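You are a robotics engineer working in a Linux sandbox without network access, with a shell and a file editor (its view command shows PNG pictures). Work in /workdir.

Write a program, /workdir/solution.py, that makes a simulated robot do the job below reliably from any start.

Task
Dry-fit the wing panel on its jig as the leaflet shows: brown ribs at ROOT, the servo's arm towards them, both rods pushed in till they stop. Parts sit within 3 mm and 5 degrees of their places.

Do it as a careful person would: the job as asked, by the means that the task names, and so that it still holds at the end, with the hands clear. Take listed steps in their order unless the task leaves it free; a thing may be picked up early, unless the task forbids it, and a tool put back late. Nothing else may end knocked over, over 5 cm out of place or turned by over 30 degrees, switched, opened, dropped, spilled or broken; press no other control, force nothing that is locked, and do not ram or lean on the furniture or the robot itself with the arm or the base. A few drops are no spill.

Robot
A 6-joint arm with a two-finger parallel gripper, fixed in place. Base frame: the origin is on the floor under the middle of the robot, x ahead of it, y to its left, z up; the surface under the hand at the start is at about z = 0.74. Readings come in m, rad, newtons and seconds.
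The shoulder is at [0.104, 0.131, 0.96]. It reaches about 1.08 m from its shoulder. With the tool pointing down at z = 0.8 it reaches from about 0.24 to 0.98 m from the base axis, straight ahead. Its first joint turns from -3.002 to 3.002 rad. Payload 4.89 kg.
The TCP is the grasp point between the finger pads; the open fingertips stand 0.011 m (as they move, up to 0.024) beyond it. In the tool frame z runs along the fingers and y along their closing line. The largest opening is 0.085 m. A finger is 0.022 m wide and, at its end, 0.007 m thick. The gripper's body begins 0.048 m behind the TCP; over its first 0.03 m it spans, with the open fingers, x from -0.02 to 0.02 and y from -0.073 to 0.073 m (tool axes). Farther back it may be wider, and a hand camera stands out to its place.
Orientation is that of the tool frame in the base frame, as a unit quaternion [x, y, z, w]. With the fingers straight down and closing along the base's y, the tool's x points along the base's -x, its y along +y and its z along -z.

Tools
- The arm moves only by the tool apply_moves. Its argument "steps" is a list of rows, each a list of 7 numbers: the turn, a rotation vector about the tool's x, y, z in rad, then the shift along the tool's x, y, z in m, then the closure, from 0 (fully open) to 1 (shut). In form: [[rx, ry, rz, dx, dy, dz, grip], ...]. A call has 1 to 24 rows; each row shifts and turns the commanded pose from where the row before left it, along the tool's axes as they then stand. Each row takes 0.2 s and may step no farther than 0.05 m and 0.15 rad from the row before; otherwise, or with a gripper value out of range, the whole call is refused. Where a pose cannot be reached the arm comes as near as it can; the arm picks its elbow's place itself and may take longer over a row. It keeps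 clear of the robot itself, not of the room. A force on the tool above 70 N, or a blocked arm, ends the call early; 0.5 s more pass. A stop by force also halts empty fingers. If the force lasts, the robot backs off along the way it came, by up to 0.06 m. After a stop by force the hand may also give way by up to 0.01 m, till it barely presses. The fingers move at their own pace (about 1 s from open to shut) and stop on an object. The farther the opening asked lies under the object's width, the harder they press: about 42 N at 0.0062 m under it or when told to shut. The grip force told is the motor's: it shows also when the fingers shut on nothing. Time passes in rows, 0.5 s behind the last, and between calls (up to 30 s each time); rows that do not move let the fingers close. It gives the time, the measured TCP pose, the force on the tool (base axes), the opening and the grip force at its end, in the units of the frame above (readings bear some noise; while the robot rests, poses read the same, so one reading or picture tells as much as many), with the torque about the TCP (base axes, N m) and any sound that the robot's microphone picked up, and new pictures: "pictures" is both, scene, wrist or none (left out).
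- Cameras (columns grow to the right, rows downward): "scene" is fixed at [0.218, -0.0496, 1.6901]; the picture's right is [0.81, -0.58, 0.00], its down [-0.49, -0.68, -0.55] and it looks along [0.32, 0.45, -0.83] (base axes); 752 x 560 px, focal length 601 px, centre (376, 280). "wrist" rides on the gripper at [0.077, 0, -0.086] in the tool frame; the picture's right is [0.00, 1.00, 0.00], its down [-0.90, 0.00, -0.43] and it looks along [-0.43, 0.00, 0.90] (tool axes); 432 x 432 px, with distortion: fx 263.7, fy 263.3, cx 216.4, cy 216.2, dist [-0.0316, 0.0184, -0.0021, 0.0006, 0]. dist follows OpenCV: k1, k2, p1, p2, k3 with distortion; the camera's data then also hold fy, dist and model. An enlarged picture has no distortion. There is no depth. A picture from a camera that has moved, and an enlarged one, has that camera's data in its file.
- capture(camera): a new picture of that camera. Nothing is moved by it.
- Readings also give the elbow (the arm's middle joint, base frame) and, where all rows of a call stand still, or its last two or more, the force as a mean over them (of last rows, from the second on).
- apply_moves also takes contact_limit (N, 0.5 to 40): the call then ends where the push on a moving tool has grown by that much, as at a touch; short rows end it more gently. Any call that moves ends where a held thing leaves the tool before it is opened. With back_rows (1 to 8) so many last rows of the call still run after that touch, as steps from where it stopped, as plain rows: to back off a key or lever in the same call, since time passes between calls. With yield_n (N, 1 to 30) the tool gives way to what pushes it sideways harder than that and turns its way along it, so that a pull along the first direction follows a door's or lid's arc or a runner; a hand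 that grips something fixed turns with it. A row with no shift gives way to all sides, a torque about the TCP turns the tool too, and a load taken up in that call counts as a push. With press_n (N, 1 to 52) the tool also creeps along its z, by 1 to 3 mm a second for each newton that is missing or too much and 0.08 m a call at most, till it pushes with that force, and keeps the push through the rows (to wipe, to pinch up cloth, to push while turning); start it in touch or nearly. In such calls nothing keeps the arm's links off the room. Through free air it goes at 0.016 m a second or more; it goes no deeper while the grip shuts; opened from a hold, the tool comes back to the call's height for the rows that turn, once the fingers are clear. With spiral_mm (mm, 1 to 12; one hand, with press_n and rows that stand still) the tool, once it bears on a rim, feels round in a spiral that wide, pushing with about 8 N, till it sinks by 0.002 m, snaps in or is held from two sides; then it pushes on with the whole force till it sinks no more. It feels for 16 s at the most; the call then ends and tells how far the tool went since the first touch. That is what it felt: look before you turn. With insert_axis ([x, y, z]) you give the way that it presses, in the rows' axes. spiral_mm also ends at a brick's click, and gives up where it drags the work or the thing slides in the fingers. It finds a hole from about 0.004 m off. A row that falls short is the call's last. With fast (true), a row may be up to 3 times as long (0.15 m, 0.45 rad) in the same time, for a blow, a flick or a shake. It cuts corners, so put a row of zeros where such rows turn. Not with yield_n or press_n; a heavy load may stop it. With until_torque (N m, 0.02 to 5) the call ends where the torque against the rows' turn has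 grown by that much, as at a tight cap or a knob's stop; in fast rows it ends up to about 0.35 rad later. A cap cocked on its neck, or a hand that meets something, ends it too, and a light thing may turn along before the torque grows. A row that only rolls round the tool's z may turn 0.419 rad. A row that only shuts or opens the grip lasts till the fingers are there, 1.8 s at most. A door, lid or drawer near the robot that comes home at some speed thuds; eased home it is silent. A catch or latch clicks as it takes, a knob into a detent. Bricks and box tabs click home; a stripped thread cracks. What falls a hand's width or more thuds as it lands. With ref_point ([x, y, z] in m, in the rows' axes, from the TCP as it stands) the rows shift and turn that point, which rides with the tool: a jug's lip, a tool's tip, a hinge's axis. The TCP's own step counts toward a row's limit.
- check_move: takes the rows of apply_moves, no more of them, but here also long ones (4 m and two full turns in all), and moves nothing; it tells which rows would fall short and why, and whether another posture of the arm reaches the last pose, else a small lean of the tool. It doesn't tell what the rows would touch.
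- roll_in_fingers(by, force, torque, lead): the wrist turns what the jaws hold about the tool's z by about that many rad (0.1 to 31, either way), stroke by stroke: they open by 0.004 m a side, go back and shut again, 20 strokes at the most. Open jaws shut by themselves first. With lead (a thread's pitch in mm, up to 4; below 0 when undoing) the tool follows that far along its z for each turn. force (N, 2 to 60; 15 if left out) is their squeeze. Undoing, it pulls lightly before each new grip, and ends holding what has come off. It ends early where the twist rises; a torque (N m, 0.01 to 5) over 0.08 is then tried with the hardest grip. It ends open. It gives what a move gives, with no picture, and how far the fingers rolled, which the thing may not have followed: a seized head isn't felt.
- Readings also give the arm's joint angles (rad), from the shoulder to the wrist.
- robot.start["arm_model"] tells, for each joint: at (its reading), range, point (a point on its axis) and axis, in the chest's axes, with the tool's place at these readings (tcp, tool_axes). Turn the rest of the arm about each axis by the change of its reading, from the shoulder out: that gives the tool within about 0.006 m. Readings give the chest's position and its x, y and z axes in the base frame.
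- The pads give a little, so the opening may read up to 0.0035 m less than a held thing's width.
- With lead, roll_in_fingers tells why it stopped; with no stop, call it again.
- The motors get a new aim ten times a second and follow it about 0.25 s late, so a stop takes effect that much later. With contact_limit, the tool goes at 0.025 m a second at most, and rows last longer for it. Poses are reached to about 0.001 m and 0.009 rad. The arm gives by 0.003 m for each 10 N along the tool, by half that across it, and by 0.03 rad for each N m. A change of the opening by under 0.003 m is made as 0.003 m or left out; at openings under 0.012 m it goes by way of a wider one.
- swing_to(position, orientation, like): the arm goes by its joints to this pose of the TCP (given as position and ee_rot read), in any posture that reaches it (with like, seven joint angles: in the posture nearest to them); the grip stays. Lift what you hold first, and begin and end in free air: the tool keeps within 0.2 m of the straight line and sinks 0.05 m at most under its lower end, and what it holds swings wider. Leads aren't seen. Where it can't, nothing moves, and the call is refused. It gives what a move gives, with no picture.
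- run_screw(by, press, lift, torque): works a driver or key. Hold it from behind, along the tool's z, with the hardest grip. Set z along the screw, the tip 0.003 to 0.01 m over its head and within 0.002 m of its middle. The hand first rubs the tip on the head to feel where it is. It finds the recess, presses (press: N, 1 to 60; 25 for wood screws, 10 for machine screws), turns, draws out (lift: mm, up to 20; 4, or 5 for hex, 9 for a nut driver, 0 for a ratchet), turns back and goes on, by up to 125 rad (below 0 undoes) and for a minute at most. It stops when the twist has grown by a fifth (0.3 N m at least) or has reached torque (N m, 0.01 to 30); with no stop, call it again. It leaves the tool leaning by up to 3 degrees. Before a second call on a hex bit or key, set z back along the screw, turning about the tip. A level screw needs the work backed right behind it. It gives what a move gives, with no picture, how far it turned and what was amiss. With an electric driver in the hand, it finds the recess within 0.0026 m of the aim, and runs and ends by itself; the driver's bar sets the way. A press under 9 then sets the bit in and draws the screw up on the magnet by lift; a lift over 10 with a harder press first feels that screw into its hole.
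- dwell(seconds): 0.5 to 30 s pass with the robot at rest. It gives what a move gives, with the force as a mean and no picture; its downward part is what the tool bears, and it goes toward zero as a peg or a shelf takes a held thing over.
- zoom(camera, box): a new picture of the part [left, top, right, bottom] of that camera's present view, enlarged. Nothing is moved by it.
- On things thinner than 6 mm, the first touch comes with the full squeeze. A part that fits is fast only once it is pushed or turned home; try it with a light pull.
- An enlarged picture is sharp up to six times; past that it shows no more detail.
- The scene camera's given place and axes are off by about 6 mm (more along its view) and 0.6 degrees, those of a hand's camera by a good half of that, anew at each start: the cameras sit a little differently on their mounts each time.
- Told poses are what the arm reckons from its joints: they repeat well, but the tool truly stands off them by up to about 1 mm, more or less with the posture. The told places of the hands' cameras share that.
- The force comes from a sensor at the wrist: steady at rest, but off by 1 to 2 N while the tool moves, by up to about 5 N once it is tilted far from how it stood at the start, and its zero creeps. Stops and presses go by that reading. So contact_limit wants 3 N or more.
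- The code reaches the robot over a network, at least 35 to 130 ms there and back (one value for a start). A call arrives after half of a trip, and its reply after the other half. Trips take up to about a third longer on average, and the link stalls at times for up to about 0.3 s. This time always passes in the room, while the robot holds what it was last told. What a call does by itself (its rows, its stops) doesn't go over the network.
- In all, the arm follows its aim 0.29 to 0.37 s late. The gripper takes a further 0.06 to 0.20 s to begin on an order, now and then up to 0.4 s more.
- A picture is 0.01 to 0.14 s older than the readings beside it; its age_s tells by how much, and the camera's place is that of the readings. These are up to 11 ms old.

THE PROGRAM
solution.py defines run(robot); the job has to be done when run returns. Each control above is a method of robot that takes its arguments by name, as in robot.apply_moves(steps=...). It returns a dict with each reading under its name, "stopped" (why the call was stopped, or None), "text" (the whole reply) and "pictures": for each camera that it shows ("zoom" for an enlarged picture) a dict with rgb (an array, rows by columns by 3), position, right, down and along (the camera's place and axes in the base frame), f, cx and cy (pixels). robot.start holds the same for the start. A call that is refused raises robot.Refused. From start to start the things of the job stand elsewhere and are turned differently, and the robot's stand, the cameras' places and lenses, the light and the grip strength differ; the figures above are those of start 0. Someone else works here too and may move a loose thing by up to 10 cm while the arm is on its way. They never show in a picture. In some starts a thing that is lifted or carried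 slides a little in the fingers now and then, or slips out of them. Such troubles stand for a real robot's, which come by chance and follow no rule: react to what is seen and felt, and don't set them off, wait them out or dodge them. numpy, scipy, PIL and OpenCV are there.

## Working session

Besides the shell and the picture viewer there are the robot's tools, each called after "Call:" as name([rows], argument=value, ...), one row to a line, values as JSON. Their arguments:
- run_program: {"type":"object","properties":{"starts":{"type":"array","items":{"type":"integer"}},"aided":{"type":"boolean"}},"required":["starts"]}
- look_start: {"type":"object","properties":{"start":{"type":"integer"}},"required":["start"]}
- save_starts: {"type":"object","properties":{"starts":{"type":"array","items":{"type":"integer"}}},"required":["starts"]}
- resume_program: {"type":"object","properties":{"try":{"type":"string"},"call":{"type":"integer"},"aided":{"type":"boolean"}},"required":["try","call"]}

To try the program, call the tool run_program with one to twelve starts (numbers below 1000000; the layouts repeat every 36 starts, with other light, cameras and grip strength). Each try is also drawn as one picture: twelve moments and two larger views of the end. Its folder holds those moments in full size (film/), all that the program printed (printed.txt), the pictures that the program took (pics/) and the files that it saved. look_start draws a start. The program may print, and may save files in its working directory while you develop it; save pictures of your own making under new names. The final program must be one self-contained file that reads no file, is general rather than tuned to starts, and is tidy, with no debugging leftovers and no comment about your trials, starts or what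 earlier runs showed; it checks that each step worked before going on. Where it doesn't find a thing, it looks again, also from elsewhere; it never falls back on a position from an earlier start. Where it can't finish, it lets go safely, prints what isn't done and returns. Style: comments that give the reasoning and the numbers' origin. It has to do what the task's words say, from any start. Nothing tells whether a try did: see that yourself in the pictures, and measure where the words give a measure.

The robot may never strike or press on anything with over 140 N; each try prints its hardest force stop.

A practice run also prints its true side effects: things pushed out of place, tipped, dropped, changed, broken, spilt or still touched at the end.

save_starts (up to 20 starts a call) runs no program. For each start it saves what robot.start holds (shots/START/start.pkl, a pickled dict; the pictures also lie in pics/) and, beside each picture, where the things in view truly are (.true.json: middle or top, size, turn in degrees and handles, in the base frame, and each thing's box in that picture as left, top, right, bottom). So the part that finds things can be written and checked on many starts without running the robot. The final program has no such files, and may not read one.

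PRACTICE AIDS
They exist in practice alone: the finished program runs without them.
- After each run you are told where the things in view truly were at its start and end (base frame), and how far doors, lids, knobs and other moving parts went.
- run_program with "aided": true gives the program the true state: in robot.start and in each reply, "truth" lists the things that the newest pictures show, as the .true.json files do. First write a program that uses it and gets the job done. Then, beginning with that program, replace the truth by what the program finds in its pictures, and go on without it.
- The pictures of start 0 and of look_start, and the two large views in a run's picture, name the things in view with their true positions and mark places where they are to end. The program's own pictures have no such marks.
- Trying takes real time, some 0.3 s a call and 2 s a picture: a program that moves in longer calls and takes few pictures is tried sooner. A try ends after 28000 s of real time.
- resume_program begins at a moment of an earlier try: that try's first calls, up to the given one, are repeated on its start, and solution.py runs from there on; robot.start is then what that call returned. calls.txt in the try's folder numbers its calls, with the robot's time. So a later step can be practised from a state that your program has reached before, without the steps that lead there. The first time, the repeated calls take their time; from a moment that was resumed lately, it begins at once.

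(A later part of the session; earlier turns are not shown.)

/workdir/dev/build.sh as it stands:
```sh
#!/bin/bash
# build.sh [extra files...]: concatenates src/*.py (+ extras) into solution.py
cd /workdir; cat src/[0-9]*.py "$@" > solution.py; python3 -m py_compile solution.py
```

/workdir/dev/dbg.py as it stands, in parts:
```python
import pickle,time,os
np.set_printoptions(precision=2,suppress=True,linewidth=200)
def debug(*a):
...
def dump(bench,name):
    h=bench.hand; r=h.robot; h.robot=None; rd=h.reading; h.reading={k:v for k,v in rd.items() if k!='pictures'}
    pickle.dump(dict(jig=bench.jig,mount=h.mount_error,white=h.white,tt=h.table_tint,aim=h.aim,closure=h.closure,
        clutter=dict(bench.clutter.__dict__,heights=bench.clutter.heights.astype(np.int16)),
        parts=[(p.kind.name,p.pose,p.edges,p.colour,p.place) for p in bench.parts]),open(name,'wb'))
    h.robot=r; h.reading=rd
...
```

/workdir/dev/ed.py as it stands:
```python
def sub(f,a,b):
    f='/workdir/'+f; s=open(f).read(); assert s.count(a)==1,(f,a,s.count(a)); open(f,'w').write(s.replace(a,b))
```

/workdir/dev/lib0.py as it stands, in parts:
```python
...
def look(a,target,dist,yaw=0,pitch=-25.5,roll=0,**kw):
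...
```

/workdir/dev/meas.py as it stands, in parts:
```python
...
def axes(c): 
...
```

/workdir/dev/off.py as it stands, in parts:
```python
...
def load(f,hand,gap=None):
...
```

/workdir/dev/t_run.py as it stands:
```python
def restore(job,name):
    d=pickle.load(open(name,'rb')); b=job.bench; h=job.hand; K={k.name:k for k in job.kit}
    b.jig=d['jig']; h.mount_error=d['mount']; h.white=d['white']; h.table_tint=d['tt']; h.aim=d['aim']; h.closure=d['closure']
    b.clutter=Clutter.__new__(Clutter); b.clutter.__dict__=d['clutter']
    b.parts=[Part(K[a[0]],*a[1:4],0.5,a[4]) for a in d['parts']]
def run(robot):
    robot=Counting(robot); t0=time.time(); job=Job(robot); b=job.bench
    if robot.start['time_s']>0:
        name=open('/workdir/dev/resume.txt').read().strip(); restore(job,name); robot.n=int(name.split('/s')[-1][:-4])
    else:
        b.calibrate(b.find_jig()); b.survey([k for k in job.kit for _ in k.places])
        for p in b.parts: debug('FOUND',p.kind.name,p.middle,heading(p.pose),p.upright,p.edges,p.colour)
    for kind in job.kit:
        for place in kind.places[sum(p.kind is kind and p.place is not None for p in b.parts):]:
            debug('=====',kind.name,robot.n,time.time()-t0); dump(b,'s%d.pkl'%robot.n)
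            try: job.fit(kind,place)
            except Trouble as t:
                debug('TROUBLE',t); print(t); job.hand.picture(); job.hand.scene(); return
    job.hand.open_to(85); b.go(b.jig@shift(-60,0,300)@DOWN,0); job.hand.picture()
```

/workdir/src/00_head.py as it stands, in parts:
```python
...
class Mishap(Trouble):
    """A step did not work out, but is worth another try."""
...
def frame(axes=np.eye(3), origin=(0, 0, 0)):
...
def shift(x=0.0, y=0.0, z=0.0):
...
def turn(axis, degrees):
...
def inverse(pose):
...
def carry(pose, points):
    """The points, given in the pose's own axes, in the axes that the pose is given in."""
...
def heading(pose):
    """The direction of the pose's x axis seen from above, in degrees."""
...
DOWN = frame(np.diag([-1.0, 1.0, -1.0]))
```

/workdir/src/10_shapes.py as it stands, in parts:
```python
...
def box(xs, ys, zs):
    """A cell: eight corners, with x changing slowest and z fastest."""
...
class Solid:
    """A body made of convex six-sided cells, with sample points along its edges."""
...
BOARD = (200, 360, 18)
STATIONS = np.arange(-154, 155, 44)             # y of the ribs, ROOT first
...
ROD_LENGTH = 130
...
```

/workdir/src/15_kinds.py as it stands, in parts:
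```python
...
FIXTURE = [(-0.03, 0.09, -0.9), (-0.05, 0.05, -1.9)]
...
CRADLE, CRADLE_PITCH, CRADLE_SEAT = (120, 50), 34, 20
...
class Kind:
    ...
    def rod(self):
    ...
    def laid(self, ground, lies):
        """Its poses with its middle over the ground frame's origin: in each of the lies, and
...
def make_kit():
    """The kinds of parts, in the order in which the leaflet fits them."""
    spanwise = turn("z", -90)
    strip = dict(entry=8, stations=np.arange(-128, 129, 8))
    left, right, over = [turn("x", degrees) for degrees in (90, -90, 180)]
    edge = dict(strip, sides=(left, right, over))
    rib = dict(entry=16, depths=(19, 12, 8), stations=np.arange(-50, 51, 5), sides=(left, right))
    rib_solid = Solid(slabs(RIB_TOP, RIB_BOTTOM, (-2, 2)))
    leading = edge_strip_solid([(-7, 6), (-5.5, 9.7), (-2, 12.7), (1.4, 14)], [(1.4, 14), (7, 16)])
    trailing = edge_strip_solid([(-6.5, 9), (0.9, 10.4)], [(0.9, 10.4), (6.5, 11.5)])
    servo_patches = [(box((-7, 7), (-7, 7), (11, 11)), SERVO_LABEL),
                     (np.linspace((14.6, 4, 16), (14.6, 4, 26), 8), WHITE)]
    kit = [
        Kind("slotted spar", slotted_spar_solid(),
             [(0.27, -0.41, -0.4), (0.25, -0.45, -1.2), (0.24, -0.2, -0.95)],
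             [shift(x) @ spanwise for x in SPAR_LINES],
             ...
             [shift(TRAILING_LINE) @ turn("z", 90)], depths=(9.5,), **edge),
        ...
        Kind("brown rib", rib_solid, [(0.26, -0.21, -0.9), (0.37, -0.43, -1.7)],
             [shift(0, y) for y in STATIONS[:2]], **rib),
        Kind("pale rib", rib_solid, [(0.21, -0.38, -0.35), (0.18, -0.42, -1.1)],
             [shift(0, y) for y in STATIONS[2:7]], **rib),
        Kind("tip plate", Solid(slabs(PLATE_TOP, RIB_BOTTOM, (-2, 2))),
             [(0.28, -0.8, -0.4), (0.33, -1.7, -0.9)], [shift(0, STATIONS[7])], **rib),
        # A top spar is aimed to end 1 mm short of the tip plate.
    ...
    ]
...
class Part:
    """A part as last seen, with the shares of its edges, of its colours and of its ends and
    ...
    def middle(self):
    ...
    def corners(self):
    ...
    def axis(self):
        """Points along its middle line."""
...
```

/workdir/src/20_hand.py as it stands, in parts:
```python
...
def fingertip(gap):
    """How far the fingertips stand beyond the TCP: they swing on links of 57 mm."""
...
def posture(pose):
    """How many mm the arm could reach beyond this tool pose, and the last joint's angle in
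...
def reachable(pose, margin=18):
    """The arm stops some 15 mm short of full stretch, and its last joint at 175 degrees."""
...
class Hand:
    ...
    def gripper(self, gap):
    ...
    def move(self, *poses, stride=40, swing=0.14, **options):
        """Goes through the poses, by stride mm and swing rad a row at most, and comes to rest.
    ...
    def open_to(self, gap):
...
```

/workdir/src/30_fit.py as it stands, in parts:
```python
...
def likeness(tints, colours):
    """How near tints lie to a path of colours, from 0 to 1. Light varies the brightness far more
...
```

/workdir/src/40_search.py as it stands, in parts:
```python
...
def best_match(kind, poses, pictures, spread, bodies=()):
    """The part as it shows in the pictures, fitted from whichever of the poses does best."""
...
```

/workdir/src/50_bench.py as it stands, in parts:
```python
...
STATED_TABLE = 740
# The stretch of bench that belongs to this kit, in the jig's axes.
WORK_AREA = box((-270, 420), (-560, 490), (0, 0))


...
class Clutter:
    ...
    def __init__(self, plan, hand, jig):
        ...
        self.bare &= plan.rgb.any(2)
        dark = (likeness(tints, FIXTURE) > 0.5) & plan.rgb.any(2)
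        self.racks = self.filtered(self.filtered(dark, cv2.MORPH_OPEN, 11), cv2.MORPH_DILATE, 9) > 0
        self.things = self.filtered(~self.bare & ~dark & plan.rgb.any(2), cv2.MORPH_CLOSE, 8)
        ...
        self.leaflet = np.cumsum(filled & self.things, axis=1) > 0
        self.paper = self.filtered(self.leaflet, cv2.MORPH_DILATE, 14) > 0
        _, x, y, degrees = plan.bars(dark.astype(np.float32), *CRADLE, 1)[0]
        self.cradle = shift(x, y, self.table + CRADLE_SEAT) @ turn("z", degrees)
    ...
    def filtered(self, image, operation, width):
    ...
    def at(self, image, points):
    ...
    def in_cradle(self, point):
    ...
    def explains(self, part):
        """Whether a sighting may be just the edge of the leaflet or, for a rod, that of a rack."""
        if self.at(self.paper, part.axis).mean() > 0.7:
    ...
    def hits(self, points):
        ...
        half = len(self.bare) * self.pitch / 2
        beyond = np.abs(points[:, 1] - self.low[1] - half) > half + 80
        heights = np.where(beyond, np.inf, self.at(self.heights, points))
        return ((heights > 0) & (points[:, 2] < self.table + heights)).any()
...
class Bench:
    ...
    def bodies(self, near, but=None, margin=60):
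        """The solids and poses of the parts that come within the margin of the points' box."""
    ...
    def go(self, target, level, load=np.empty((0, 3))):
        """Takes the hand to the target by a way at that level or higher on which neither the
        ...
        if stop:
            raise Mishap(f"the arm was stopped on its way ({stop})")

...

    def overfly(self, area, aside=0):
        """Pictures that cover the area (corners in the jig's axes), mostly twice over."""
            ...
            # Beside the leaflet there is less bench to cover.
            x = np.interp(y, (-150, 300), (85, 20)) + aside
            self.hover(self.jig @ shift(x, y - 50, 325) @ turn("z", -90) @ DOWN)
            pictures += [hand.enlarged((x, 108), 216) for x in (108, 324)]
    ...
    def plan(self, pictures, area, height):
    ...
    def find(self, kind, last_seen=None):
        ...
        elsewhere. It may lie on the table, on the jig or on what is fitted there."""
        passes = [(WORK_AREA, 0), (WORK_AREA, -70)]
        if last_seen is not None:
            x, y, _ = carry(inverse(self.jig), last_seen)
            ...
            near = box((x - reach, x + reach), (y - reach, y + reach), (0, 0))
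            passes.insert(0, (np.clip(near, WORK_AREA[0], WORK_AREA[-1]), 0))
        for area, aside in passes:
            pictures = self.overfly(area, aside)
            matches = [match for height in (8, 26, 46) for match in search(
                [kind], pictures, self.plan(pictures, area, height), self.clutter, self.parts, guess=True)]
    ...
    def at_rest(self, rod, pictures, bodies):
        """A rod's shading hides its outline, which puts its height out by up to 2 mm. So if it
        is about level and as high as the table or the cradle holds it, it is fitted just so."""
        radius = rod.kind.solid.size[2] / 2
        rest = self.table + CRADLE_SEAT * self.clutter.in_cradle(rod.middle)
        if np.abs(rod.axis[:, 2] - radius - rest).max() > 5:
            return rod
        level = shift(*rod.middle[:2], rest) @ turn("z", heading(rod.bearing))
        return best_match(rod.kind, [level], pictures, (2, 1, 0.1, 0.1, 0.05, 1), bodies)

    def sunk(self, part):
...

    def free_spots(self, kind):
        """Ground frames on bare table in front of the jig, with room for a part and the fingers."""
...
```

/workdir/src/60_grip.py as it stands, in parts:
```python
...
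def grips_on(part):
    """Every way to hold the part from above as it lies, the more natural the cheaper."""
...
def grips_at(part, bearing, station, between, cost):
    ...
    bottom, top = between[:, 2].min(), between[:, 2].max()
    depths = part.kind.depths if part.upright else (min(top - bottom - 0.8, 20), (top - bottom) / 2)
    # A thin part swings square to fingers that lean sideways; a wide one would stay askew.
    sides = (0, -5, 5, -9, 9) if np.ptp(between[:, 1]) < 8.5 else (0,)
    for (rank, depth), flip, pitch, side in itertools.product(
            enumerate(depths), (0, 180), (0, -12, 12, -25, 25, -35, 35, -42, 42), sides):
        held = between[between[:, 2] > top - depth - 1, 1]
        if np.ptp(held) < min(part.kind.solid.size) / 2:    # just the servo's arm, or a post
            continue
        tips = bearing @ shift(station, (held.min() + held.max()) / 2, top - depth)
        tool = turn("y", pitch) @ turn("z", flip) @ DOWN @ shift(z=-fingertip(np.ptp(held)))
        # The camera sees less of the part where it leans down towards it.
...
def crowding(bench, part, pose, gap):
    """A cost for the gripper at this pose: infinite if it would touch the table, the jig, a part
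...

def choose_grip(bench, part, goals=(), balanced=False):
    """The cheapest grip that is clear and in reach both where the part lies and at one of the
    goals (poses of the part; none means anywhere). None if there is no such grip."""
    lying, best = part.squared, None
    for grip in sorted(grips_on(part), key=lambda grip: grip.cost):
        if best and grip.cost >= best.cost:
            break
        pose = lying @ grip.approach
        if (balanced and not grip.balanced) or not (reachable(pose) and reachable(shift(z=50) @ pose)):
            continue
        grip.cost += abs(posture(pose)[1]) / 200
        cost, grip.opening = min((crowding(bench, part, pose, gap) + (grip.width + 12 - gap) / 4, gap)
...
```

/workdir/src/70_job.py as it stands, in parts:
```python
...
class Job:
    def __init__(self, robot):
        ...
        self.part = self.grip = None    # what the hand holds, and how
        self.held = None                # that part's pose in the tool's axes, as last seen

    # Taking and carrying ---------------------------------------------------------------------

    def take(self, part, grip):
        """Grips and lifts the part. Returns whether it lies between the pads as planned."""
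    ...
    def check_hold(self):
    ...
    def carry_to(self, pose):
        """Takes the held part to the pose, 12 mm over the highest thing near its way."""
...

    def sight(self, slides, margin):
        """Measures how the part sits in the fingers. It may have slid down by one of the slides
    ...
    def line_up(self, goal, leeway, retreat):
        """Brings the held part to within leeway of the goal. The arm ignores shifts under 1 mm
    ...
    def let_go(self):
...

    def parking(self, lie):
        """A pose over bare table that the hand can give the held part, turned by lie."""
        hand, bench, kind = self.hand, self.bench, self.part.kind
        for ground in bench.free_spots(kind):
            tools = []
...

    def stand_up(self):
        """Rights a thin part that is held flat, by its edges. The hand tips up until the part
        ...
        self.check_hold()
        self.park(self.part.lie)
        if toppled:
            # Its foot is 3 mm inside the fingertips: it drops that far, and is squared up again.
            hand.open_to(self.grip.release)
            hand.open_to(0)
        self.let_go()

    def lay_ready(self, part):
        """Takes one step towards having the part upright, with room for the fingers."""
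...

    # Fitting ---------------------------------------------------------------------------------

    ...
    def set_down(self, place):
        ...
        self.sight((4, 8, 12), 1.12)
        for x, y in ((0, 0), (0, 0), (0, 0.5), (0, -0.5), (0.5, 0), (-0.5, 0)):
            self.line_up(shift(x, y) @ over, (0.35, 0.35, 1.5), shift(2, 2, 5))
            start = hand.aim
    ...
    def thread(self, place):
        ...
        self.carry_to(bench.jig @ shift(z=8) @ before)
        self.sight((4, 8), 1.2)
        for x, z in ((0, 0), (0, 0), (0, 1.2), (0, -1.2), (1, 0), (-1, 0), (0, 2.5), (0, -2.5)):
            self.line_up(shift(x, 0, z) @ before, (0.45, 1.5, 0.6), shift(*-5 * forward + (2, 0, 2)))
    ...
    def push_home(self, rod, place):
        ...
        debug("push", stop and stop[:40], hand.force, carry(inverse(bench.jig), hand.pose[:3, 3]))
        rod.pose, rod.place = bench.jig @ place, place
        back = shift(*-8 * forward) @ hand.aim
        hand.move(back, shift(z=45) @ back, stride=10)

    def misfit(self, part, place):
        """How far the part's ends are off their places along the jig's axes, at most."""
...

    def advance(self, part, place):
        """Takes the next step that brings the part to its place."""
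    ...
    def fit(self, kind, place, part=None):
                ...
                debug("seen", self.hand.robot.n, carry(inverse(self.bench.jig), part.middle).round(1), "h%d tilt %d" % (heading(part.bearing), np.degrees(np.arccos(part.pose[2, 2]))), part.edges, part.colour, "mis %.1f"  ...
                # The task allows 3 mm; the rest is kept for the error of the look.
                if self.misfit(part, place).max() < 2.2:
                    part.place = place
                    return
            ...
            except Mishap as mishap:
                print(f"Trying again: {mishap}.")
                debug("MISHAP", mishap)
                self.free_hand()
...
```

View /tmp/m1.png

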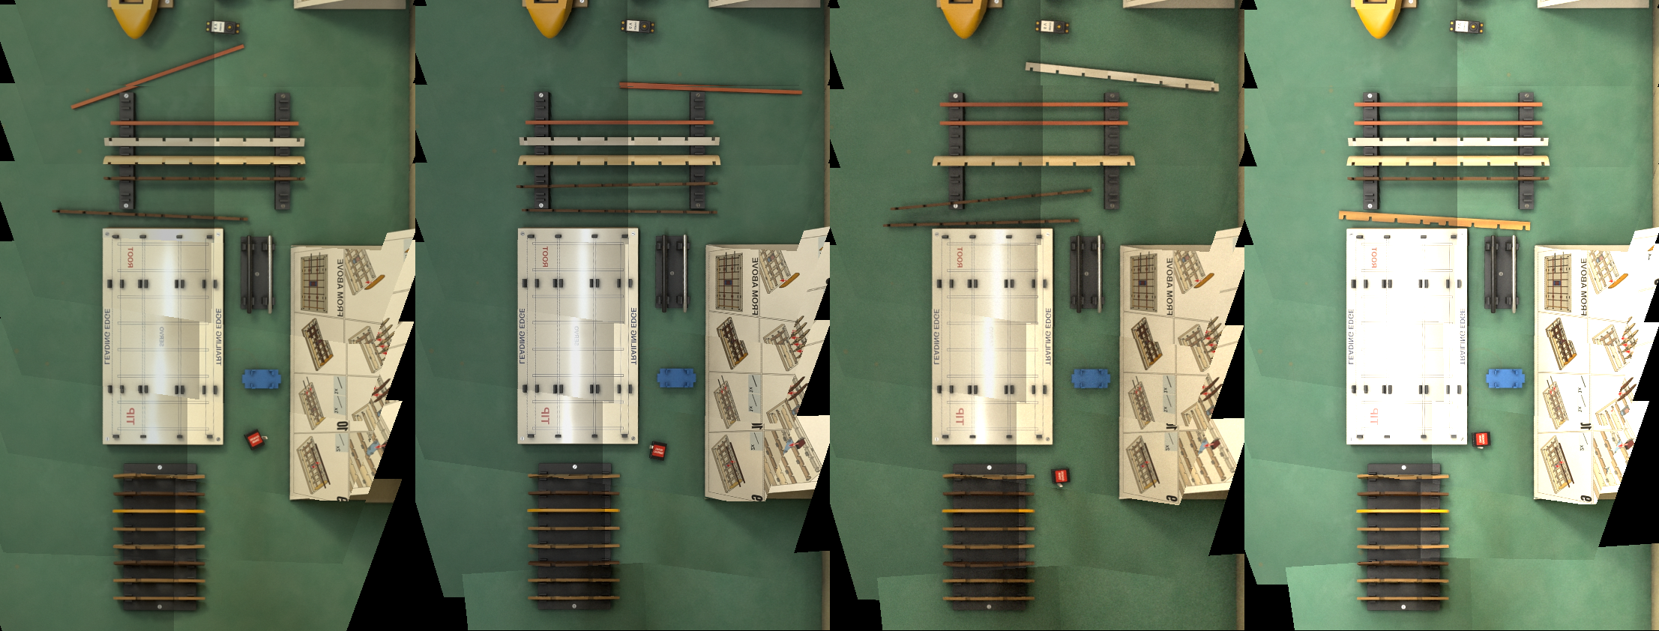

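View /tmp/m2.png

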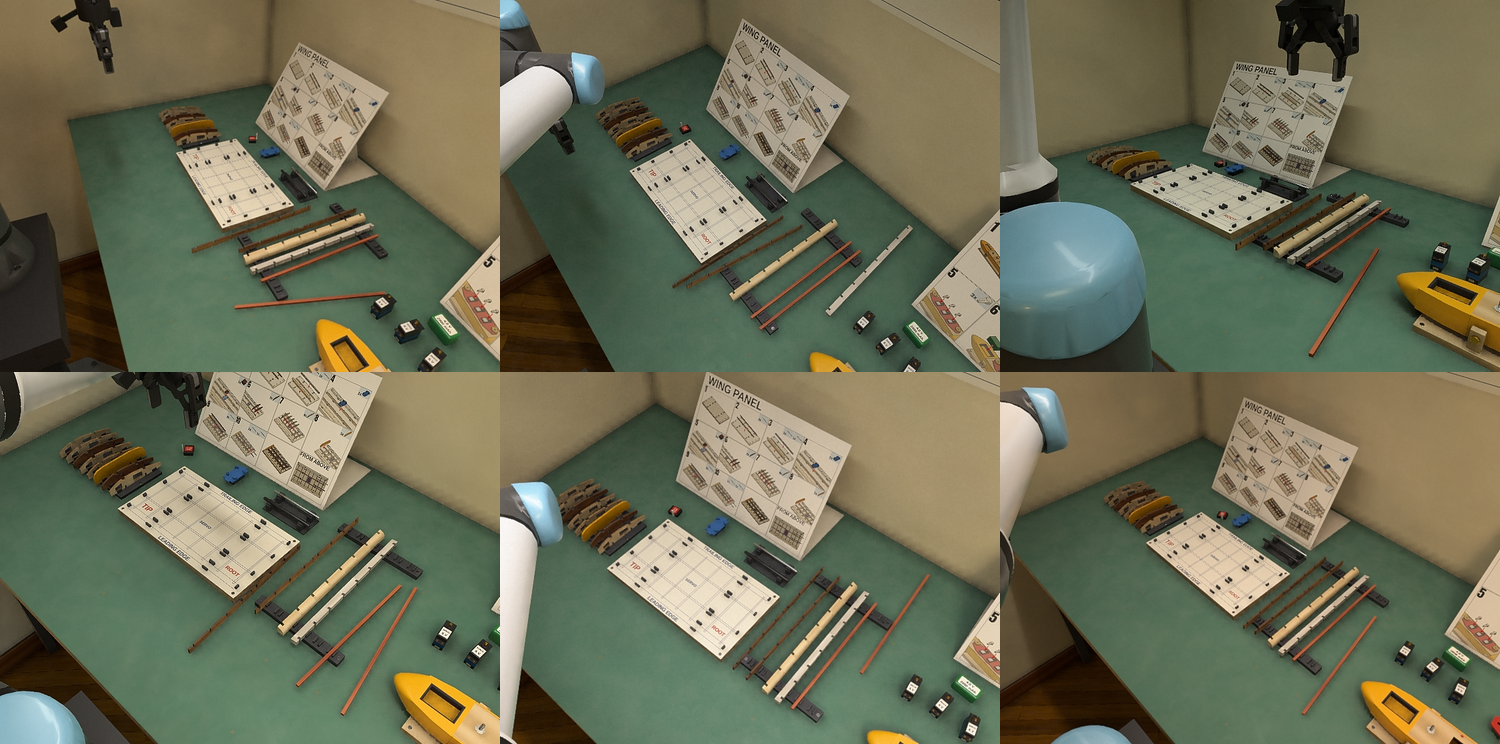

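```bash
cd /workdir; awk '/^seen 445/,/^seen 526/' runs/028_start37/log.txt | grep -v '^match\|^redness' | cut -c1-170 | head -60; awk '$1>=445 && $1<=480' runs/028_start37/moves.txt | cut -c1-140
```

```text
seen 445 [ -5.  407.6   3.4] h0 tilt 0 0.53 0.9412697 mis 341.6 TRUE pale rib [-0.29 -0.59  0.5 ] yaw -90.0 tilt 0
plan [613.79 537.57 786.88   0.     0.     0.16] 1.32 16.03 4.03
hover [ 0.03 -0.07  0.1  -0.08 -0.03 -0.01]
grip None 3.90 4.03 38.10 [-0.9 -0.5  0.8] [0.48 0.08 1.13]
held [-0.1  -0.    0.03 -0.04  0.04  0.05] 0.61 0.61 0.47 0.34
truth 456 pale rib [-0.86  0.3   0.2 ] [-0.77  0.29  0.17] -90.00 1
   jig [ 0.01 -0.15  0.1 ] 0.61 miss [ 0.24 -0.09  8.28] [0.14 0.28 0.68]
   jig [ 0.   -0.01  0.04] 0.86 miss [ 0.16 -0.31  0.35] [0.03 0.66 0.05]
   jig [0.   0.18 0.06] 0.83 miss [ 0.68  0.09 -0.06] [0.01 0.15 0.04]
   jig [-0.   -0.11 -0.04] 0.84 miss [-0.43  0.05  0.15] [0.01 0.14 0.05]
   jig [ 0.18 -0.14  0.21] 0.60 miss [-0.84  0.01 13.36] [0.1  0.14 0.53]
down 4 13.89
held [ 0.05 -0.    0.03  0.    0.03 -0.01] 0.58
truth 466 pale rib [0.11 0.16 0.47] [0.05 0.16 0.43] -90.00 0
   jig [ 0.12 -0.11  0.16] 0.56 miss [-0.7  -0.02 13.45] [0.11 0.12 0.56]
   jig [-0.   -0.02 -0.02] 0.83 miss [-0.22  0.11 -0.31] [0.1  0.14 0.52]
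   jig [0.   0.04 0.08] 0.88 miss [-0.48  0.03 12.64] [0.11 0.14 0.55]
down 4 13.19
held [-0.2  -0.01  0.01  0.01  0.04  0.01] 0.56
truth 472 pale rib [-1.08 -0.04  0.3 ] [-0.89 -0.02  0.29] -90.00 1
   jig [0.   0.03 0.08] 0.84 miss [-0.52  0.03 12.68] [0.11 0.16 0.58]
   jig [0.11 0.04 0.15] 0.58 miss [-0.89 -0.42  0.04] [0.11 0.14 0.55]
   jig [-0.   -0.12  0.03] 0.83 miss [ 0.61 -0.63  0.76] [0.11 0.17 0.57]
   jig [-0.   -0.22 -0.02] 0.84 miss [-0.26 -0.11 -0.07] [0.11 0.14 0.54]
   jig [0.28 0.04 0.11] 0.59 miss [-0.72  0.53 11.73] [0.15 0.17 0.78]
down 4 12.51
held [-0.11  0.01  0.06 -0.01  0.11  0.  ] 0.57
truth 482 pale rib [-0.12 -0.54  0.19] [-0.03 -0.55  0.13] -90.00 2
   jig [0.3  0.03 0.12] 0.54 miss [-0.81  0.54 11.8 ] [0.18 0.17 0.92]
   jig [-0.   -0.18  0.  ] 0.85 miss [-0.25  0.94 -0.04] [0.14 0.17 0.69]
   jig [ 0.   -0.11  0.05] 0.84 miss [0.02 0.1  0.19] [0.14 0.15 0.71]
   jig [-0.   -0.2  -0.03] 0.88 miss [-0.35 -0.34 11.23] [0.24 0.17 1.22]
down 4 12.45
held [ 0.54 -0.    0.04  0.02  0.01 -0.03] 0.55
truth 490 pale rib [-0.28  0.57 -0.25] [-0.82  0.57 -0.29] -90.00 2
   jig [-0.   -0.2  -0.03] 0.88 miss [ 0.28 -0.34 11.36] [0.24 0.13 1.23]
   jig [-0.   -0.06  0.06] 0.83 miss [ 0.16 -0.3   0.16] [0.06 0.15 0.31]
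   jig [ 0.   -0.01  0.1 ] 0.83 miss [0.14 0.14 0.2 ] [0.06 0.14 0.33]
   jig [-0.   -0.09  0.01] 0.88 miss [ 0.28  0.27 10.94] [0.16 0.17 0.83]
down 4 11.77
held [ 0.1  -0.    0.02 -0.01  0.02  0.02] 0.58 0.29
truth 498 pale rib [-0.93 -0.15 -0.02] [-1.03 -0.15 -0.04] -90.00 3
   jig [-0.  -0.1 -0. ] 0.88 miss [ 0.48  0.28 11.08] [0.17 0.19 0.85]
   jig [0.   0.01 0.02] 0.85 miss [ 1.13  0.34 -0.33] [0.16 0.17 0.83]
   jig [0.   0.02 0.06] 0.85 miss [-0.32 -0.15  0.2 ] [0.17 0.16 0.85]
   jig [0.   0.19 0.08] 0.85 miss [ 0.07 -0.33 -0.03] [0.17 0.16 0.86]
   jig [-0.   -0.12  0.07] 0.84 miss [-0.33 -0.22  0.29] [0.17 0.15 0.86]
   jig [-0.   -0.14  0.05] 0.84 miss [0.17 0.18 0.1 ] [0.17 0.14 0.87]
   jig [-0.   -0.05 -0.04] 0.89 miss [-0.52  0.38  9.43] [0.22 0.18 1.12]
down 4 10.55
held [ 0.    0.    0.02 -0.01  0.02  0.01] 0.54 0.28
truth 512 pale rib [-1.04 -0.3  -0.36] [-1.05 -0.3  -0.39] -90.00 4
   jig [-0.   -0.05 -0.05] 0.89 miss [-0.46  0.39  9.49] [0.22 0.19 1.12]
MISHAP the pale rib will not go into its place
seen 526 [-164.2   -0.7   -3.9] h90 tilt 0 0.51 0.9397559 mis 240.1 TRUE pale rib [-0.07  0.15  0.22] yaw 0.0 tilt 0
446 apply_moves 2 {} t=683.5 [618.4 636.2 885. ] gap 16.5 F [-0.8 -0.3  0.5] T [ 0.02 -0.14 -0.01] 
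447 apply_moves 17 {} t=687.6 [613.7 537.5 832.2] gap 16.5 F [-1.  -0.4  0.7] T [ 0.04 -0.15  0.01] 
449 apply_moves 6 {'contact_limit': 5} t=689.7 [613.8 537.6 810.4] gap 16.5 F [-1.  -0.6  0.7] T [ 0.05 -0.14 -0.02] 
450 apply_moves 17 {'contact_limit': 4} t=693.8 [613.8 537.6 788. ] gap 16.5 F [-1.   0.   0.8] T [-0.02 -0.16 -0.01] 
452 apply_moves 2 {} t=695.6 [613.8 537.6 788.1] gap 3.9 F [-0.9 -0.5  0.8] T [ 0.06 -0.14 -0.01] 
453 apply_moves 8 {'contact_limit': 10} t=697.9 [614.  537.7 808. ] gap 3.9 F [-1.2 -0.5  0.1] T [ 0.05 -0.17 -0.04] 
454 apply_moves 14 {} t=701.5 [619.6 195.3 851.3] gap 3.9 F [-0.8 -0.2  0.9] T [ 0.03 -0.1  -0.02] 
455 apply_moves 8 {'contact_limit': 6} t=703.8 [620.1 195.8 825. ] gap 3.9 F [-0.9  0.4  0.4] T [-0.07 -0.14 -0.02] 
458 apply_moves 3 {} t=705.4 [620.4 195.6 817.2] gap 3.9 F [-0.7 -0.2  0.5] T [ 0.01 -0.1  -0.02] 
460 apply_moves 3 {} t=706.8 [620.8 195.9 816.8] gap 3.9 F [-0.7 -0.6  1.1] T [ 0.08 -0.09 -0.01] 
462 apply_moves 3 {} t=708.3 [619.8 195.9 817.3] gap 3.9 F [-1.  -0.2  0.4] T [ 0.02 -0.14  0.  ] 
464 apply_moves 24 {'contact_limit': 4} t=710.7 [619.7 196.  811.7] gap 3.9 F [-0.3 -0.6  0.9] T [ 0.06 -0.04  0.  ] stopped in row 9: the f
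468 apply_moves 3 {} t=712.3 [619.7 196.1 816.7] gap 3.9 F [-0.9 -0.3  0.6] T [ 0.03 -0.13  0.  ] 
470 apply_moves 24 {'contact_limit': 4} t=715.0 [619.6 195.8 810.9] gap 3.9 F [-0.2 -0.4  1.4] T [ 0.03 -0.01 -0.02] stopped in row 10: the 
474 apply_moves 3 {} t=716.6 [619.7 196.  816.9] gap 3.9 F [-0.4 -0.9  0.4] T [ 0.11 -0.05 -0.03] 
476 apply_moves 4 {} t=718.3 [620.8 195.9 817.4] gap 3.9 F [-1.3 -0.2  0.3] T [ 0.01 -0.17 -0.03] 
478 apply_moves 3 {} t=719.8 [620.2 196.3 816.8] gap 3.9 F [-0.3 -0.8  1.5] T [ 0.11 -0.06 -0.04] 
480 apply_moves 24 {'contact_limit': 4} t=722.5 [620.4 196.4 810.1] gap 3.9 F [ 0.4 -0.4  1.4] T [0.06 0.14 0.  ] stopped in row 11: the for
```

```bash
cd /workdir; python3 - <<'E'
import glob,re
import numpy as np
rows=[]
for f in sorted(glob.glob('runs/02[1-8]*/log.txt')):
    kind=None;prev=[];first=False
    for l in open(f):
        if l.startswith('====='): kind=' '.join(l.split()[1:-2])
        if l.startswith('grip'): first=True
        if l.startswith('   jig'):
            v=re.findall(r'\[([^\]]*)\]',l); prev.append(np.array(v[1].split()+v[2].split(),float))
        if l.startswith('down 4') and first and ('rib' in kind or 'plate' in kind):
            first=False; rows.append((float(l.split()[2]),prev[-2][0],prev[-2][1],prev[-2][4],prev[-1][0],prev[-1][1],f[5:16]))
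for r in sorted(rows): print('%5.1f  before x %5.2f y %5.2f yaw %4.2f   at x %5.2f y %5.2f %s'%r)
E
```

```text
 -0.2  before x  0.17 y  0.30 yaw 0.14   at x -0.02 y  0.38 028_start37
  0.2  before x -0.01 y -0.17 yaw 0.19   at x  0.35 y -0.12 028_start37
  0.3  before x  0.11 y  0.28 yaw 0.03   at x -0.30 y -0.26 028_start37
  0.5  before x  0.06 y  0.13 yaw 0.23   at x -0.12 y  0.43 028_start37
  0.5  before x  0.34 y -0.02 yaw 0.20   at x  0.14 y  0.07 028_start37
  0.6  before x -0.40 y  0.12 yaw 0.22   at x -0.04 y  0.10 028_start37
  0.7  before x  0.10 y -0.02 yaw 0.05   at x  0.54 y -0.03 028_start37
  0.8  before x  0.36 y -0.15 yaw 0.11   at x  0.34 y  0.03 028_start37
 13.9  before x -0.43 y  0.05 yaw 0.14   at x -0.84 y  0.01 028_start37
```

```bash
cd /workdir; cat > /tmp/e2.py <<'E'
import sys; sys.path.insert(0,'dev')
from ed import sub
# wall
sub('src/50_bench.py','''        dark = (likeness(tints, FIXTURE) > 0.5) & plan.rgb.any(2)
''','''        self.wall = plan.points[0, self.bare.mean(0) > 0.1, 0].max()    # where the bench ends behind
        dark = (likeness(tints, FIXTURE) > 0.5) & plan.rgb.any(2)
''')
sub('src/50_bench.py','''        self.paper = self.filtered(self.leaflet, cv2.MORPH_DILATE, 14) > 0
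''','''        self.paper = self.filtered(self.leaflet | (plan.points[..., 0] > self.wall), cv2.MORPH_DILATE, 14) > 0
''')
sub('src/50_bench.py','''        """Whether a sighting may be just the edge of the leaflet or, for a rod, that of a rack."""''','''        """Whether a sighting may be just the edge of the leaflet or the wall or, for a rod, that
        of a rack."""''')
sub('src/50_bench.py','''        beyond = np.abs(points[:, 1] - self.low[1] - half) > half + 80
''','''        beyond = (np.abs(points[:, 1] - self.low[1] - half) > half + 80) | (points[:, 0] > self.wall - 15)
''')
sub('src/50_bench.py','''# The stretch of bench that belongs to this kit, in the jig's axes.
WORK_AREA = box((-270, 420), (-560, 490), (0, 0))
''','''# The stretch of bench that belongs to this kit, and the same up to its front edge (jig's axes).
WORK_AREA = box((-270, 420), (-560, 490), (0, 0))
FRONT_AREA = box((-390, 290), (-560, 490), (0, 0))
''')
sub('src/50_bench.py','''    def overfly(self, area, aside=0):''','''    def overfly(self, area):''')
sub('src/50_bench.py','''            x = np.interp(y, (-150, 300), (85, 20)) + aside
''','''            x = np.clip(area[:, 0].mean() + 10, -80, np.interp(y, (-150, 300), (85, 20)))
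''')
sub('src/50_bench.py','''        passes = [(WORK_AREA, 0), (WORK_AREA, -70)]
''','''        areas = [WORK_AREA, FRONT_AREA]
''')
sub('src/50_bench.py','''            passes.insert(0, (np.clip(near, WORK_AREA[0], WORK_AREA[-1]), 0))
        for area, aside in passes:
            pictures = self.overfly(area, aside)
''','''            areas.insert(0, np.clip(near, FRONT_AREA[0], WORK_AREA[-1]))
        for area in areas:
            pictures = self.overfly(area)
''')
sub('src/50_bench.py','''        """A rod's shading hides its outline, which puts its height out by up to 2 mm. So if it
        is about level and as high as the table or the cradle holds it, it is fitted just so."""
        radius = rod.kind.solid.size[2] / 2
        rest = self.table + CRADLE_SEAT * self.clutter.in_cradle(rod.middle)
        if np.abs(rod.axis[:, 2] - radius - rest).max() > 5:
            return rod
        level = shift(*rod.middle[:2], rest) @ turn("z", heading(rod.bearing))
        return best_match(rod.kind, [level], pictures, (2, 1, 0.1, 0.1, 0.05, 1), bodies)
''','''        """A rod's shading hides its outline, and a band of it may pass for the whole rod at
        another height. So it is also fitted as lying level on the table or in the cradle."""
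        rest = self.table + CRADLE_SEAT * self.clutter.in_cradle(rod.middle)
        if rod.middle[2] > rest + 18:
            return rod
        level = shift(*rod.middle[:2], rest) @ turn("z", heading(rod.bearing))
        resting = best_match(rod.kind, [level @ shift(y=y) for y in (-3, 0, 3)], pictures,
                             (2, 1, 0.1, 0.1, 0.05, 1), bodies)
        debug("rest", rod.middle, rod.score, resting.middle, resting.score)
        return resting if resting.score > 0.7 * rod.score else rod
''')
sub('src/15_kinds.py','''             [shift(0, y) for y in STATIONS[:2]], **rib),''','''             ribs[:2], **rib),''')
sub('src/15_kinds.py','''             [shift(0, y) for y in STATIONS[2:7]], **rib),''','''             ribs[2:7], **rib),''')
sub('src/15_kinds.py','''[shift(0, STATIONS[7])], **rib),''','''ribs[7:], **rib),''')
sub('src/15_kinds.py','''    rib_solid = Solid(''','''    ribs = [shift(0.3, y) for y in STATIONS]    # the middle of their play between the edge strips
    rib_solid = Solid(''')

# grips
sub('src/60_grip.py','''    depths = part.kind.depths if part.upright else (min(top - bottom - 0.8, 20), (top - bottom) / 2)
''','''    depths = part.kind.depths if part.upright else (min(top - bottom - 0.8, 20), (top - bottom) / 2)
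    pitches = (0, -12, 12, -25, 25, -35, 35, -42, 42) + (-55, 55) * (not part.upright)
''')
sub('src/60_grip.py','''    for (rank, depth), flip, pitch, side in itertools.product(
            enumerate(depths), (0, 180), (0, -12, 12, -25, 25, -35, 35, -42, 42), sides):
''','''    for (rank, depth), flip, pitch, side in itertools.product(enumerate(depths), (0, 180), pitches, sides):
''')
sub('src/60_grip.py','''        tips = bearing @ shift(station, (held.min() + held.max()) / 2, top - depth)
''','''        # On a part that lies flat, the depth is that of the fingertips' lower corners.
        corner = 0 if part.upright else 11 * np.sin(np.radians(abs(pitch)))
        tips = bearing @ shift(station, (held.min() + held.max()) / 2, top - depth + corner)
''')
sub('src/60_grip.py','''def choose_grip(bench, part, goals=(), balanced=False):
    """The cheapest grip that is clear and in reach both where the part lies and at one of the
    goals (poses of the part; none means anywhere). None if there is no such grip."""
    lying, best = part.squared, None
    for grip in sorted(grips_on(part), key=lambda grip: grip.cost):
        if best and grip.cost >= best.cost:
            break
        pose = lying @ grip.approach
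        if (balanced and not grip.balanced) or not (reachable(pose) and reachable(shift(z=50) @ pose)):
            continue
''','''def choose_grip(bench, part, goals=(), surcharge=lambda grip: 0):
    """The cheapest grip that is clear and in reach both where the part lies and at one of the
    goals (poses of the part; none means anywhere). None if there is no such grip."""
    lying, grips, best = part.squared, list(grips_on(part)), None
    for grip in grips:
        grip.cost += surcharge(grip)
    for grip in sorted(grips, key=lambda grip: grip.cost):
        if grip.cost >= (best.cost if best else np.inf):
            break
        pose = lying @ grip.approach
        if not (reachable(pose) and reachable(shift(z=50) @ pose)):
            continue
''')

# job
s=open('src/70_job.py').read()
a=s.index('    def parking(self, lie):'); b=s.index('    def stand_up(self):')
s=s[:a]+'''    def parking(self, lies):
        """A pose over bare table for the held part, in the first of the lies that the hand can give it."""
        hand, bench, kind = self.hand, self.bench, self.part.kind
        grounds = list(itertools.islice(bench.free_spots(kind), 6))
        ways = (0, 180) if kind.solid.size[0] > 70 else (0, 90, 180, 270)
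        for lie, ground in itertools.product(lies, grounds):
            tools = []
            for way in ways:
                tool = kind.laid(ground @ turn("z", way), [lie])[0] @ inverse(self.held)
                rise = bench.table + 0.5 - carry(tool, hand.gripper(hand.gap).points)[:, 2].min()
                tool = shift(z=max(rise, 0)) @ tool
                # Leant back by over 45 degrees, the wrist would come down on the table's edge.
                if (rise < 9 and reachable(tool) and tool[0, 2] < 0.7
                        and np.isfinite(crowding(bench, self.part, tool, hand.gap))):
                    tools.append(tool)
            if tools:
                return min(tools, key=lambda tool: abs(posture(tool)[1])) @ self.held
        raise Mishap(f"there is no bare table on which to lay the {kind.name}")

    def park(self, *lies):
        """Lowers the held part onto bare table until it, or the fingertips, touch. Failing the
        lies, it goes down as it hangs under a hand that points straight down."""
        self.carry_to(shift(z=22) @ self.parking([*lies, Part(self.part.kind, DOWN @ self.held).lie]))
        self.hand.move(shift(z=-34) @ self.hand.aim, stride=1.5, contact_limit=4)
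        self.check_hold()

'''+s[b:]
a=s.index('    def lay_ready(self, part):'); b=s.index('    # Fitting ---')
s=s[:a]+'''    def roll_over(self, part):
        """Tips an edge strip that lies on the table onto its next side. It is too wide to topple
        between the fingers, and a hand that turned it would have one finger under it. So one
        pad presses on its top, near the edge, and goes round the corner on which it turns.
        Returns whether there was room for that."""
        hand, bench, solid = self.hand, self.bench, part.kind.solid
        # In these axes it has to roll towards +y. Upside down, its high back has to come first.
        lying = inverse(part.ground) @ part.pose
        forward = lying[1, 2] < 0 if lying[2, 2] > -0.5 else lying[1, 1] > 0
        ground = shift(z=bench.table - part.ground[2, 3]) @ part.ground @ turn("z", 0 if forward else 180)
        section = carry(inverse(ground) @ part.pose, solid.corners)[:, 1:]
        section[:, 1] -= section[:, 1].min()
        pivot = max(section[section[:, 1] < 4.5], key=lambda point: point[0])
        crest = max(section[section[:, 1] > section[:, 1].max() - 2.8], key=lambda point: point[0])
        gap = 45
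        options = [[ground @ shift(0, *pivot) @ turn("x", -degrees) @ shift(0, *crest - pivot - (2.2, 0))
                    @ turn("x", degrees) @ shift(y=-gap / 2) @ turn("z", way) @ DOWN @ shift(z=-fingertip(gap))
                    for degrees in range(0, 71, 10)] for way in (0, 180)]
        arc = min(options, key=lambda arc: abs(posture(arc[0])[1]))
        debug("roll", pivot, crest, carry(inverse(bench.jig), part.middle))
        beside = Part(part.kind, ground @ shift(y=14) @ inverse(ground) @ part.pose)
        if not (bench.on_bare_table(part) and bench.on_bare_table(beside, but=part)
                and all(reachable(pose) and crowding(bench, part, pose, gap) < 3 for pose in arc)):
            return False
        hand.open_to(gap)
        bench.go(shift(z=15) @ arc[0], bench.table + 110)
        if hand.move(shift(z=-4) @ arc[0], stride=1, contact_limit=3):
            lower = shift(z=(hand.pose - arc[0])[2, 3] - 0.5)
            debug("touch", lower[2, 3], hand.force)
            stop = hand.move(*[lower @ pose for pose in arc[1:]], stride=3, contact_limit=10)
            debug("rolled", stop, hand.force)
            part.pose = ground @ shift(0, *pivot) @ turn("x", -90) @ shift(0, *-pivot) @ inverse(ground) @ part.pose
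        hand.move(shift(*4 * ground[:3, 1]) @ shift(z=45) @ hand.aim, stride=8)
        return True

    def lay_ready(self, part):
        """Takes one step towards having the part upright, with room for the fingers."""
        kind = part.kind
        thin, small = kind.solid.size[1] < 5, kind.solid.size[0] < 70
        if not (thin or small or part.upright) and self.roll_over(part):
            return
        flat = thin and abs(part.pose[2, 1]) > 0.98

        def pitched(held):
            """The lies that the hand can give it by leaning along the pads, most upright first."""
            lies = [frame((turn("y", degrees) @ DOWN @ held)[:3, :3]) for degrees in range(-60, 61, 6)]
            return sorted(lies, key=lambda lie: -lie[2, 2])

        def surcharge(grip):
            if small:       # let go within 50 degrees of upright, it falls on its foot
                return max(np.degrees(np.arccos(min(pitched(inverse(grip.tool))[0][2, 2], 1))) - 50, 0) / 2
            return 50 * (flat and not grip.balanced)

        grip = choose_grip(self.bench, part, surcharge=surcharge)
        if grip is None:
            part.snags += 2
            raise Mishap(f"there is no room for the fingers round the {kind.name}")
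        lie = part.lie
        if not self.take(part, grip):
            self.park()
        elif flat and grip.balanced:
            self.stand_up()
        else:
            self.park(*pitched(self.held) if small else [lie])
        self.let_go()

'''+s[b:]
s=s.replace('''        self.park(self.part.lie)
        if toppled:
            # Its foot is 3 mm inside the fingertips: it drops that far, and is squared up again.
            hand.open_to(self.grip.release)
            hand.open_to(0)
        self.let_go()
''','''        self.park()
        if toppled:
            # Its foot is 3 mm inside the fingertips: it drops that far, and is squared up again.
            hand.open_to(self.grip.release)
            hand.open_to(0)
''')
open('src/70_job.py','w').write(s)
sub('src/70_job.py','''        for x, y in ((0, 0), (0, 0), (0, 0.5), (0, -0.5), (0.5, 0), (-0.5, 0)):
            self.line_up(shift(x, y) @ over,''','''        # Each landing on a rim also tips it a little in the fingers, so the tries are few.
        for along, across in ((0, 0), (0.3, 0), (0, 0.5), (0, -0.5)):
            self.line_up(over @ shift(along, across),''')
sub('src/70_job.py','''        self.sight((4, 8), 1.2)
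''','''        self.sight()
''')
sub('src/70_job.py','''    def sight(self, slides, margin):''','''    def sight(self, slides=(), margin=1):''')
sub('src/70_job.py','''        rod.pose, rod.place = bench.jig @ place, place
        back = shift(*-8 * forward) @ hand.aim
        hand.move(back, shift(z=45) @ back, stride=10)
''','''        short = home - ROD_LENGTH / 2 - 11 - carry(inverse(bench.jig), hand.pose[:3, 3])[1]
        rod.pose = bench.jig @ shift(y=-short) @ place
        rod.place = place if stop and abs(short) < 3 else None
        back = shift(*-8 * forward) @ hand.aim
        hand.move(back, shift(z=45) @ back, stride=10)
''')
sub('src/70_job.py','''    def advance(self, part, place):''','''    def seated(self, part, place):
        """Whether the part is in its place. The task allows 3 mm, of which some is kept for the
        error of the look. A rod's nose is hidden, so its stop must have been felt."""
        if part.kind.rod:
            return part.place is not None and (self.misfit(part, place) < (2.5, 4, 3)).all()
        return self.misfit(part, place).max() < 2.2

    def advance(self, part, place):''')
sub('src/70_job.py','''                self.park(self.part.lie)
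        except Trouble:''','''                self.park(self.part.lie)
        except Trouble:''')
sub('src/70_job.py','''                # The task allows 3 mm; the rest is kept for the error of the look.
                if self.misfit(part, place).max() < 2.2:
''','''                if self.seated(part, place):
''')
sub('src/70_job.py','''                print(f"Trying again: {mishap}.")
''','''                if str(mishap) not in self.mishaps:
                    print(f"Trying again: {mishap}.")
                self.mishaps.add(str(mishap))
''')
sub('src/70_job.py','''        self.held = None                # that part's pose in the tool's axes, as last seen
''','''        self.held = None                # that part's pose in the tool's axes, as last seen
        self.mishaps = set()
''')
sub('src/50_bench.py','''            raise Mishap(f"the arm was stopped on its way ({stop})")''','''            debug("STOP", stop)
            raise Mishap("the arm was stopped on its way")''')
s=open('src/50_bench.py').read()
a=s.index('    def free_spots(self, kind):')
s=s[:a]+'''    def vacant(self, points, but):
        """Whether the table is bare at the points, with no part but that one within 8 mm."""
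        on_map = self.clutter.at(self.clutter.bare, points) | (points[:, 0] < self.clutter.low[0] + 30)
        return on_map.mean() > 0.97 and all(
            np.hypot(*(carry(pose, solid.points)[:, None] - points)[..., :2].T).min() > 8
            for solid, pose in self.bodies(points, but))

    def on_bare_table(self, part, but=None):
        return np.abs(part.ground[2, 3] - self.table) < 4 and self.vacant(part.axis, but or part)

    def free_spots(self, part):
        """Ground frames on bare table in front of the jig, with room for the part and the fingers."""
        half = part.kind.solid.size[0] / 2 + 15
        patch = np.array([(x, y, 0) for x in np.linspace(-half, half, 30) for y in range(-40, 41, 8)])
        for y, x in itertools.product((0, -80, 80, -160, 160, -240, 240), (-165, -195, -220)):
            ground = self.jig @ shift(x, y, -BOARD[2]) @ turn("z", 90)
            if self.vacant(carry(ground, patch), but=part):
                yield ground
'''
open('src/50_bench.py','w').write(s)
sub('src/70_job.py','bench.free_spots(kind)','bench.free_spots(self.part)')
sub('dev/t_run.py',"b.clutter.__dict__=d['clutter']","b.clutter.__dict__=d['clutter']; b.clutter.__dict__.setdefault('wall',b.jig[0,3]+410)")
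E
python3 /tmp/e2.py; dev/build.sh dev/dbg.py dev/t_run.py; ls runs/028_start42/*.pkl; grep -n "^seen 199\|^seen 167" runs/028_start42/log.txt | cut -c1-50; sed -n '178,200p' runs/028_start42/calls.txt | cut -c1-80
```

```text
runs/028_start42/s128.pkl
runs/028_start42/s55.pkl
runs/028_start42/s87.pkl
242:seen 167 [  51.1 -230.8   -1.9] h-15 tilt 89 0
257:seen 199 [-232.8    2.2  -11.3] h80 tilt 90 0.
178 293.3 s apply_moves
179 294.8 s apply_moves
180 297.0 s apply_moves
181 301.9 s apply_moves
182 303.9 s apply_moves
183 304.0 s zoom
184 304.1 s zoom
185 306.8 s apply_moves
186 306.9 s zoom
187 307.0 s zoom
188 310.6 s apply_moves
189 310.8 s zoom
190 310.9 s zoom
191 313.5 s apply_moves
192 313.6 s zoom
193 313.8 s zoom
194 318.3 s apply_moves
195 318.4 s zoom
196 318.6 s zoom
197 321.2 s apply_moves
198 321.3 s zoom
199 321.5 s zoom
200 324.7 s apply_moves
```

```bash
cd /workdir; df -h . | tail -1; du -sh runs; python3 - <<'E'
import sys; sys.path.insert(0,'dev')
from ed import sub
sub('src/70_job.py','''                if self.seated(part, place):
''','''                debug_dump(self.bench)
                if self.seated(part, place):
''')
open('dev/dbg.py','a').write('''
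def debug_dump(bench): dump(bench,'s%d.pkl'%bench.hand.robot.n)
''')
sub('dev/dbg.py',"    pickle.dump(dict(","    pickle.dump(dict(")
sub('dev/dbg.py',"p.place) for p in bench.parts]),open(name,'wb'))","p.place) for p in bench.parts]),gzip.open(name,'wb',1))")
sub('dev/dbg.py',"import pickle,time,os","import pickle,time,os,gzip")
sub('dev/t_run.py',"d=pickle.load(open(name,'rb'))","d=pickle.load((gzip.open if open(name,'rb').read(1)==b'\\x1f' else open)(name,'rb'))")
sub('dev/t_run.py',"name=open('/workdir/dev/resume.txt').read().strip(); restore(job,name); robot.n=int(name.split('/s')[-1][:-4])","name,*opt=open('/workdir/dev/resume.txt').read().split(); restore(job,name); robot.n=int(name.split('/s')[-1][:-4])\n        if opt: job.hand.aim=job.hand.pose; job.hand.closure=1-job.hand.gap/85.2; last=int(opt[0])")
sub('dev/t_run.py',"job=Job(robot); b=job.bench\n","job=Job(robot); b=job.bench; last=99\n")
sub('dev/t_run.py',"            debug('=====',","            if (last:=last-1)<0: return\n            debug('=====',")
E
dev/build.sh dev/dbg.py dev/t_run.py; echo "/workdir/runs/028_start42/s128.pkl 1" > dev/resume.txt
```

```text
/dev/vda        252G  3.6G   78G   5% /
2.2G	runs
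```

Call:
resume_program(try="028_start42", call=180, aided=true)

```text
start 42: the program ran to its end; ended at 683 s after 228 calls; force stops 0; side effects: none; picture: runs/029_start42/film.png
truly, at the start (base frame, m): tip plate middle [0.569, 0.672, 0.766], turned -90.0 degrees; pale rib middle [0.569, 0.817, 0.762], turned -90.0 degrees; pale rib middle [0.569, 0.788, 0.762], turned -90.0 degrees; pale rib middle [0.569, 0.73, 0.762], turned -90.0 degrees; pale rib middle [0.569, 0.701, 0.762], turned -90.0 degrees; pale rib middle [0.569, 0.614, 0.762], turned -90.0 degrees; root rib middle [0.569, 0.759, 0.762], turned -90.0 degrees; root rib middle [0.569, 0.643, 0.762], turned -90.0 degrees; slotted spar middle [0.644, 0.172, 0.747], turned 1.0 degrees; slotted spar middle [0.64, 0.129, 0.759], turned -1.0 degrees; leading edge strip middle [0.644, 0.086, 0.76], turned 0.0 degrees; trailing edge strip middle [0.644, 0.055, 0.758], turned 0.0 degrees; top spar middle [0.644, 0.024, 0.755], turned 0.0 degrees; top spar middle [0.799, -0.033, 0.743], turned 2.0 degrees; wing joiner rod middle [0.717, 0.275, 0.764], turned -90.0 degrees; locating rod middle [0.751, 0.275, 0.763], turned -90.0 degrees
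truly, at the end (base frame, m): tip plate middle [0.569, 0.672, 0.766], turned -90.0 degrees; pale rib middle [0.569, 0.788, 0.762], turned -90.0 degrees; pale rib middle [0.569, 0.73, 0.762], turned -90.0 degrees; pale rib middle [0.569, 0.701, 0.762], turned -90.0 degrees; pale rib middle [0.569, 0.614, 0.762], turned -90.0 degrees; root rib middle [0.569, 0.759, 0.762], turned -90.0 degrees; root rib middle [0.569, 0.643, 0.762], turned -90.0 degrees; slotted spar middle [0.543, 0.38, 0.765], turned 90.0 degrees; slotted spar middle [0.603, 0.381, 0.765], turned 90.0 degrees; leading edge strip middle [0.498, 0.38, 0.766], turned -90.0 degrees; trailing edge strip middle [0.644, 0.055, 0.758], turned 0.0 degrees; top spar middle [0.644, 0.024, 0.755], turned 0.0 degrees; top spar middle [0.799, -0.033, 0.743], turned 2.0 degrees; wing joiner rod middle [0.717, 0.277, 0.764], turned -90.0 degrees; locating rod middle [0.751, 0.275, 0.763], turned -90.0 degrees; servo mount middle [0.739, 0.45, 0.758], turned -90.0 degrees
```

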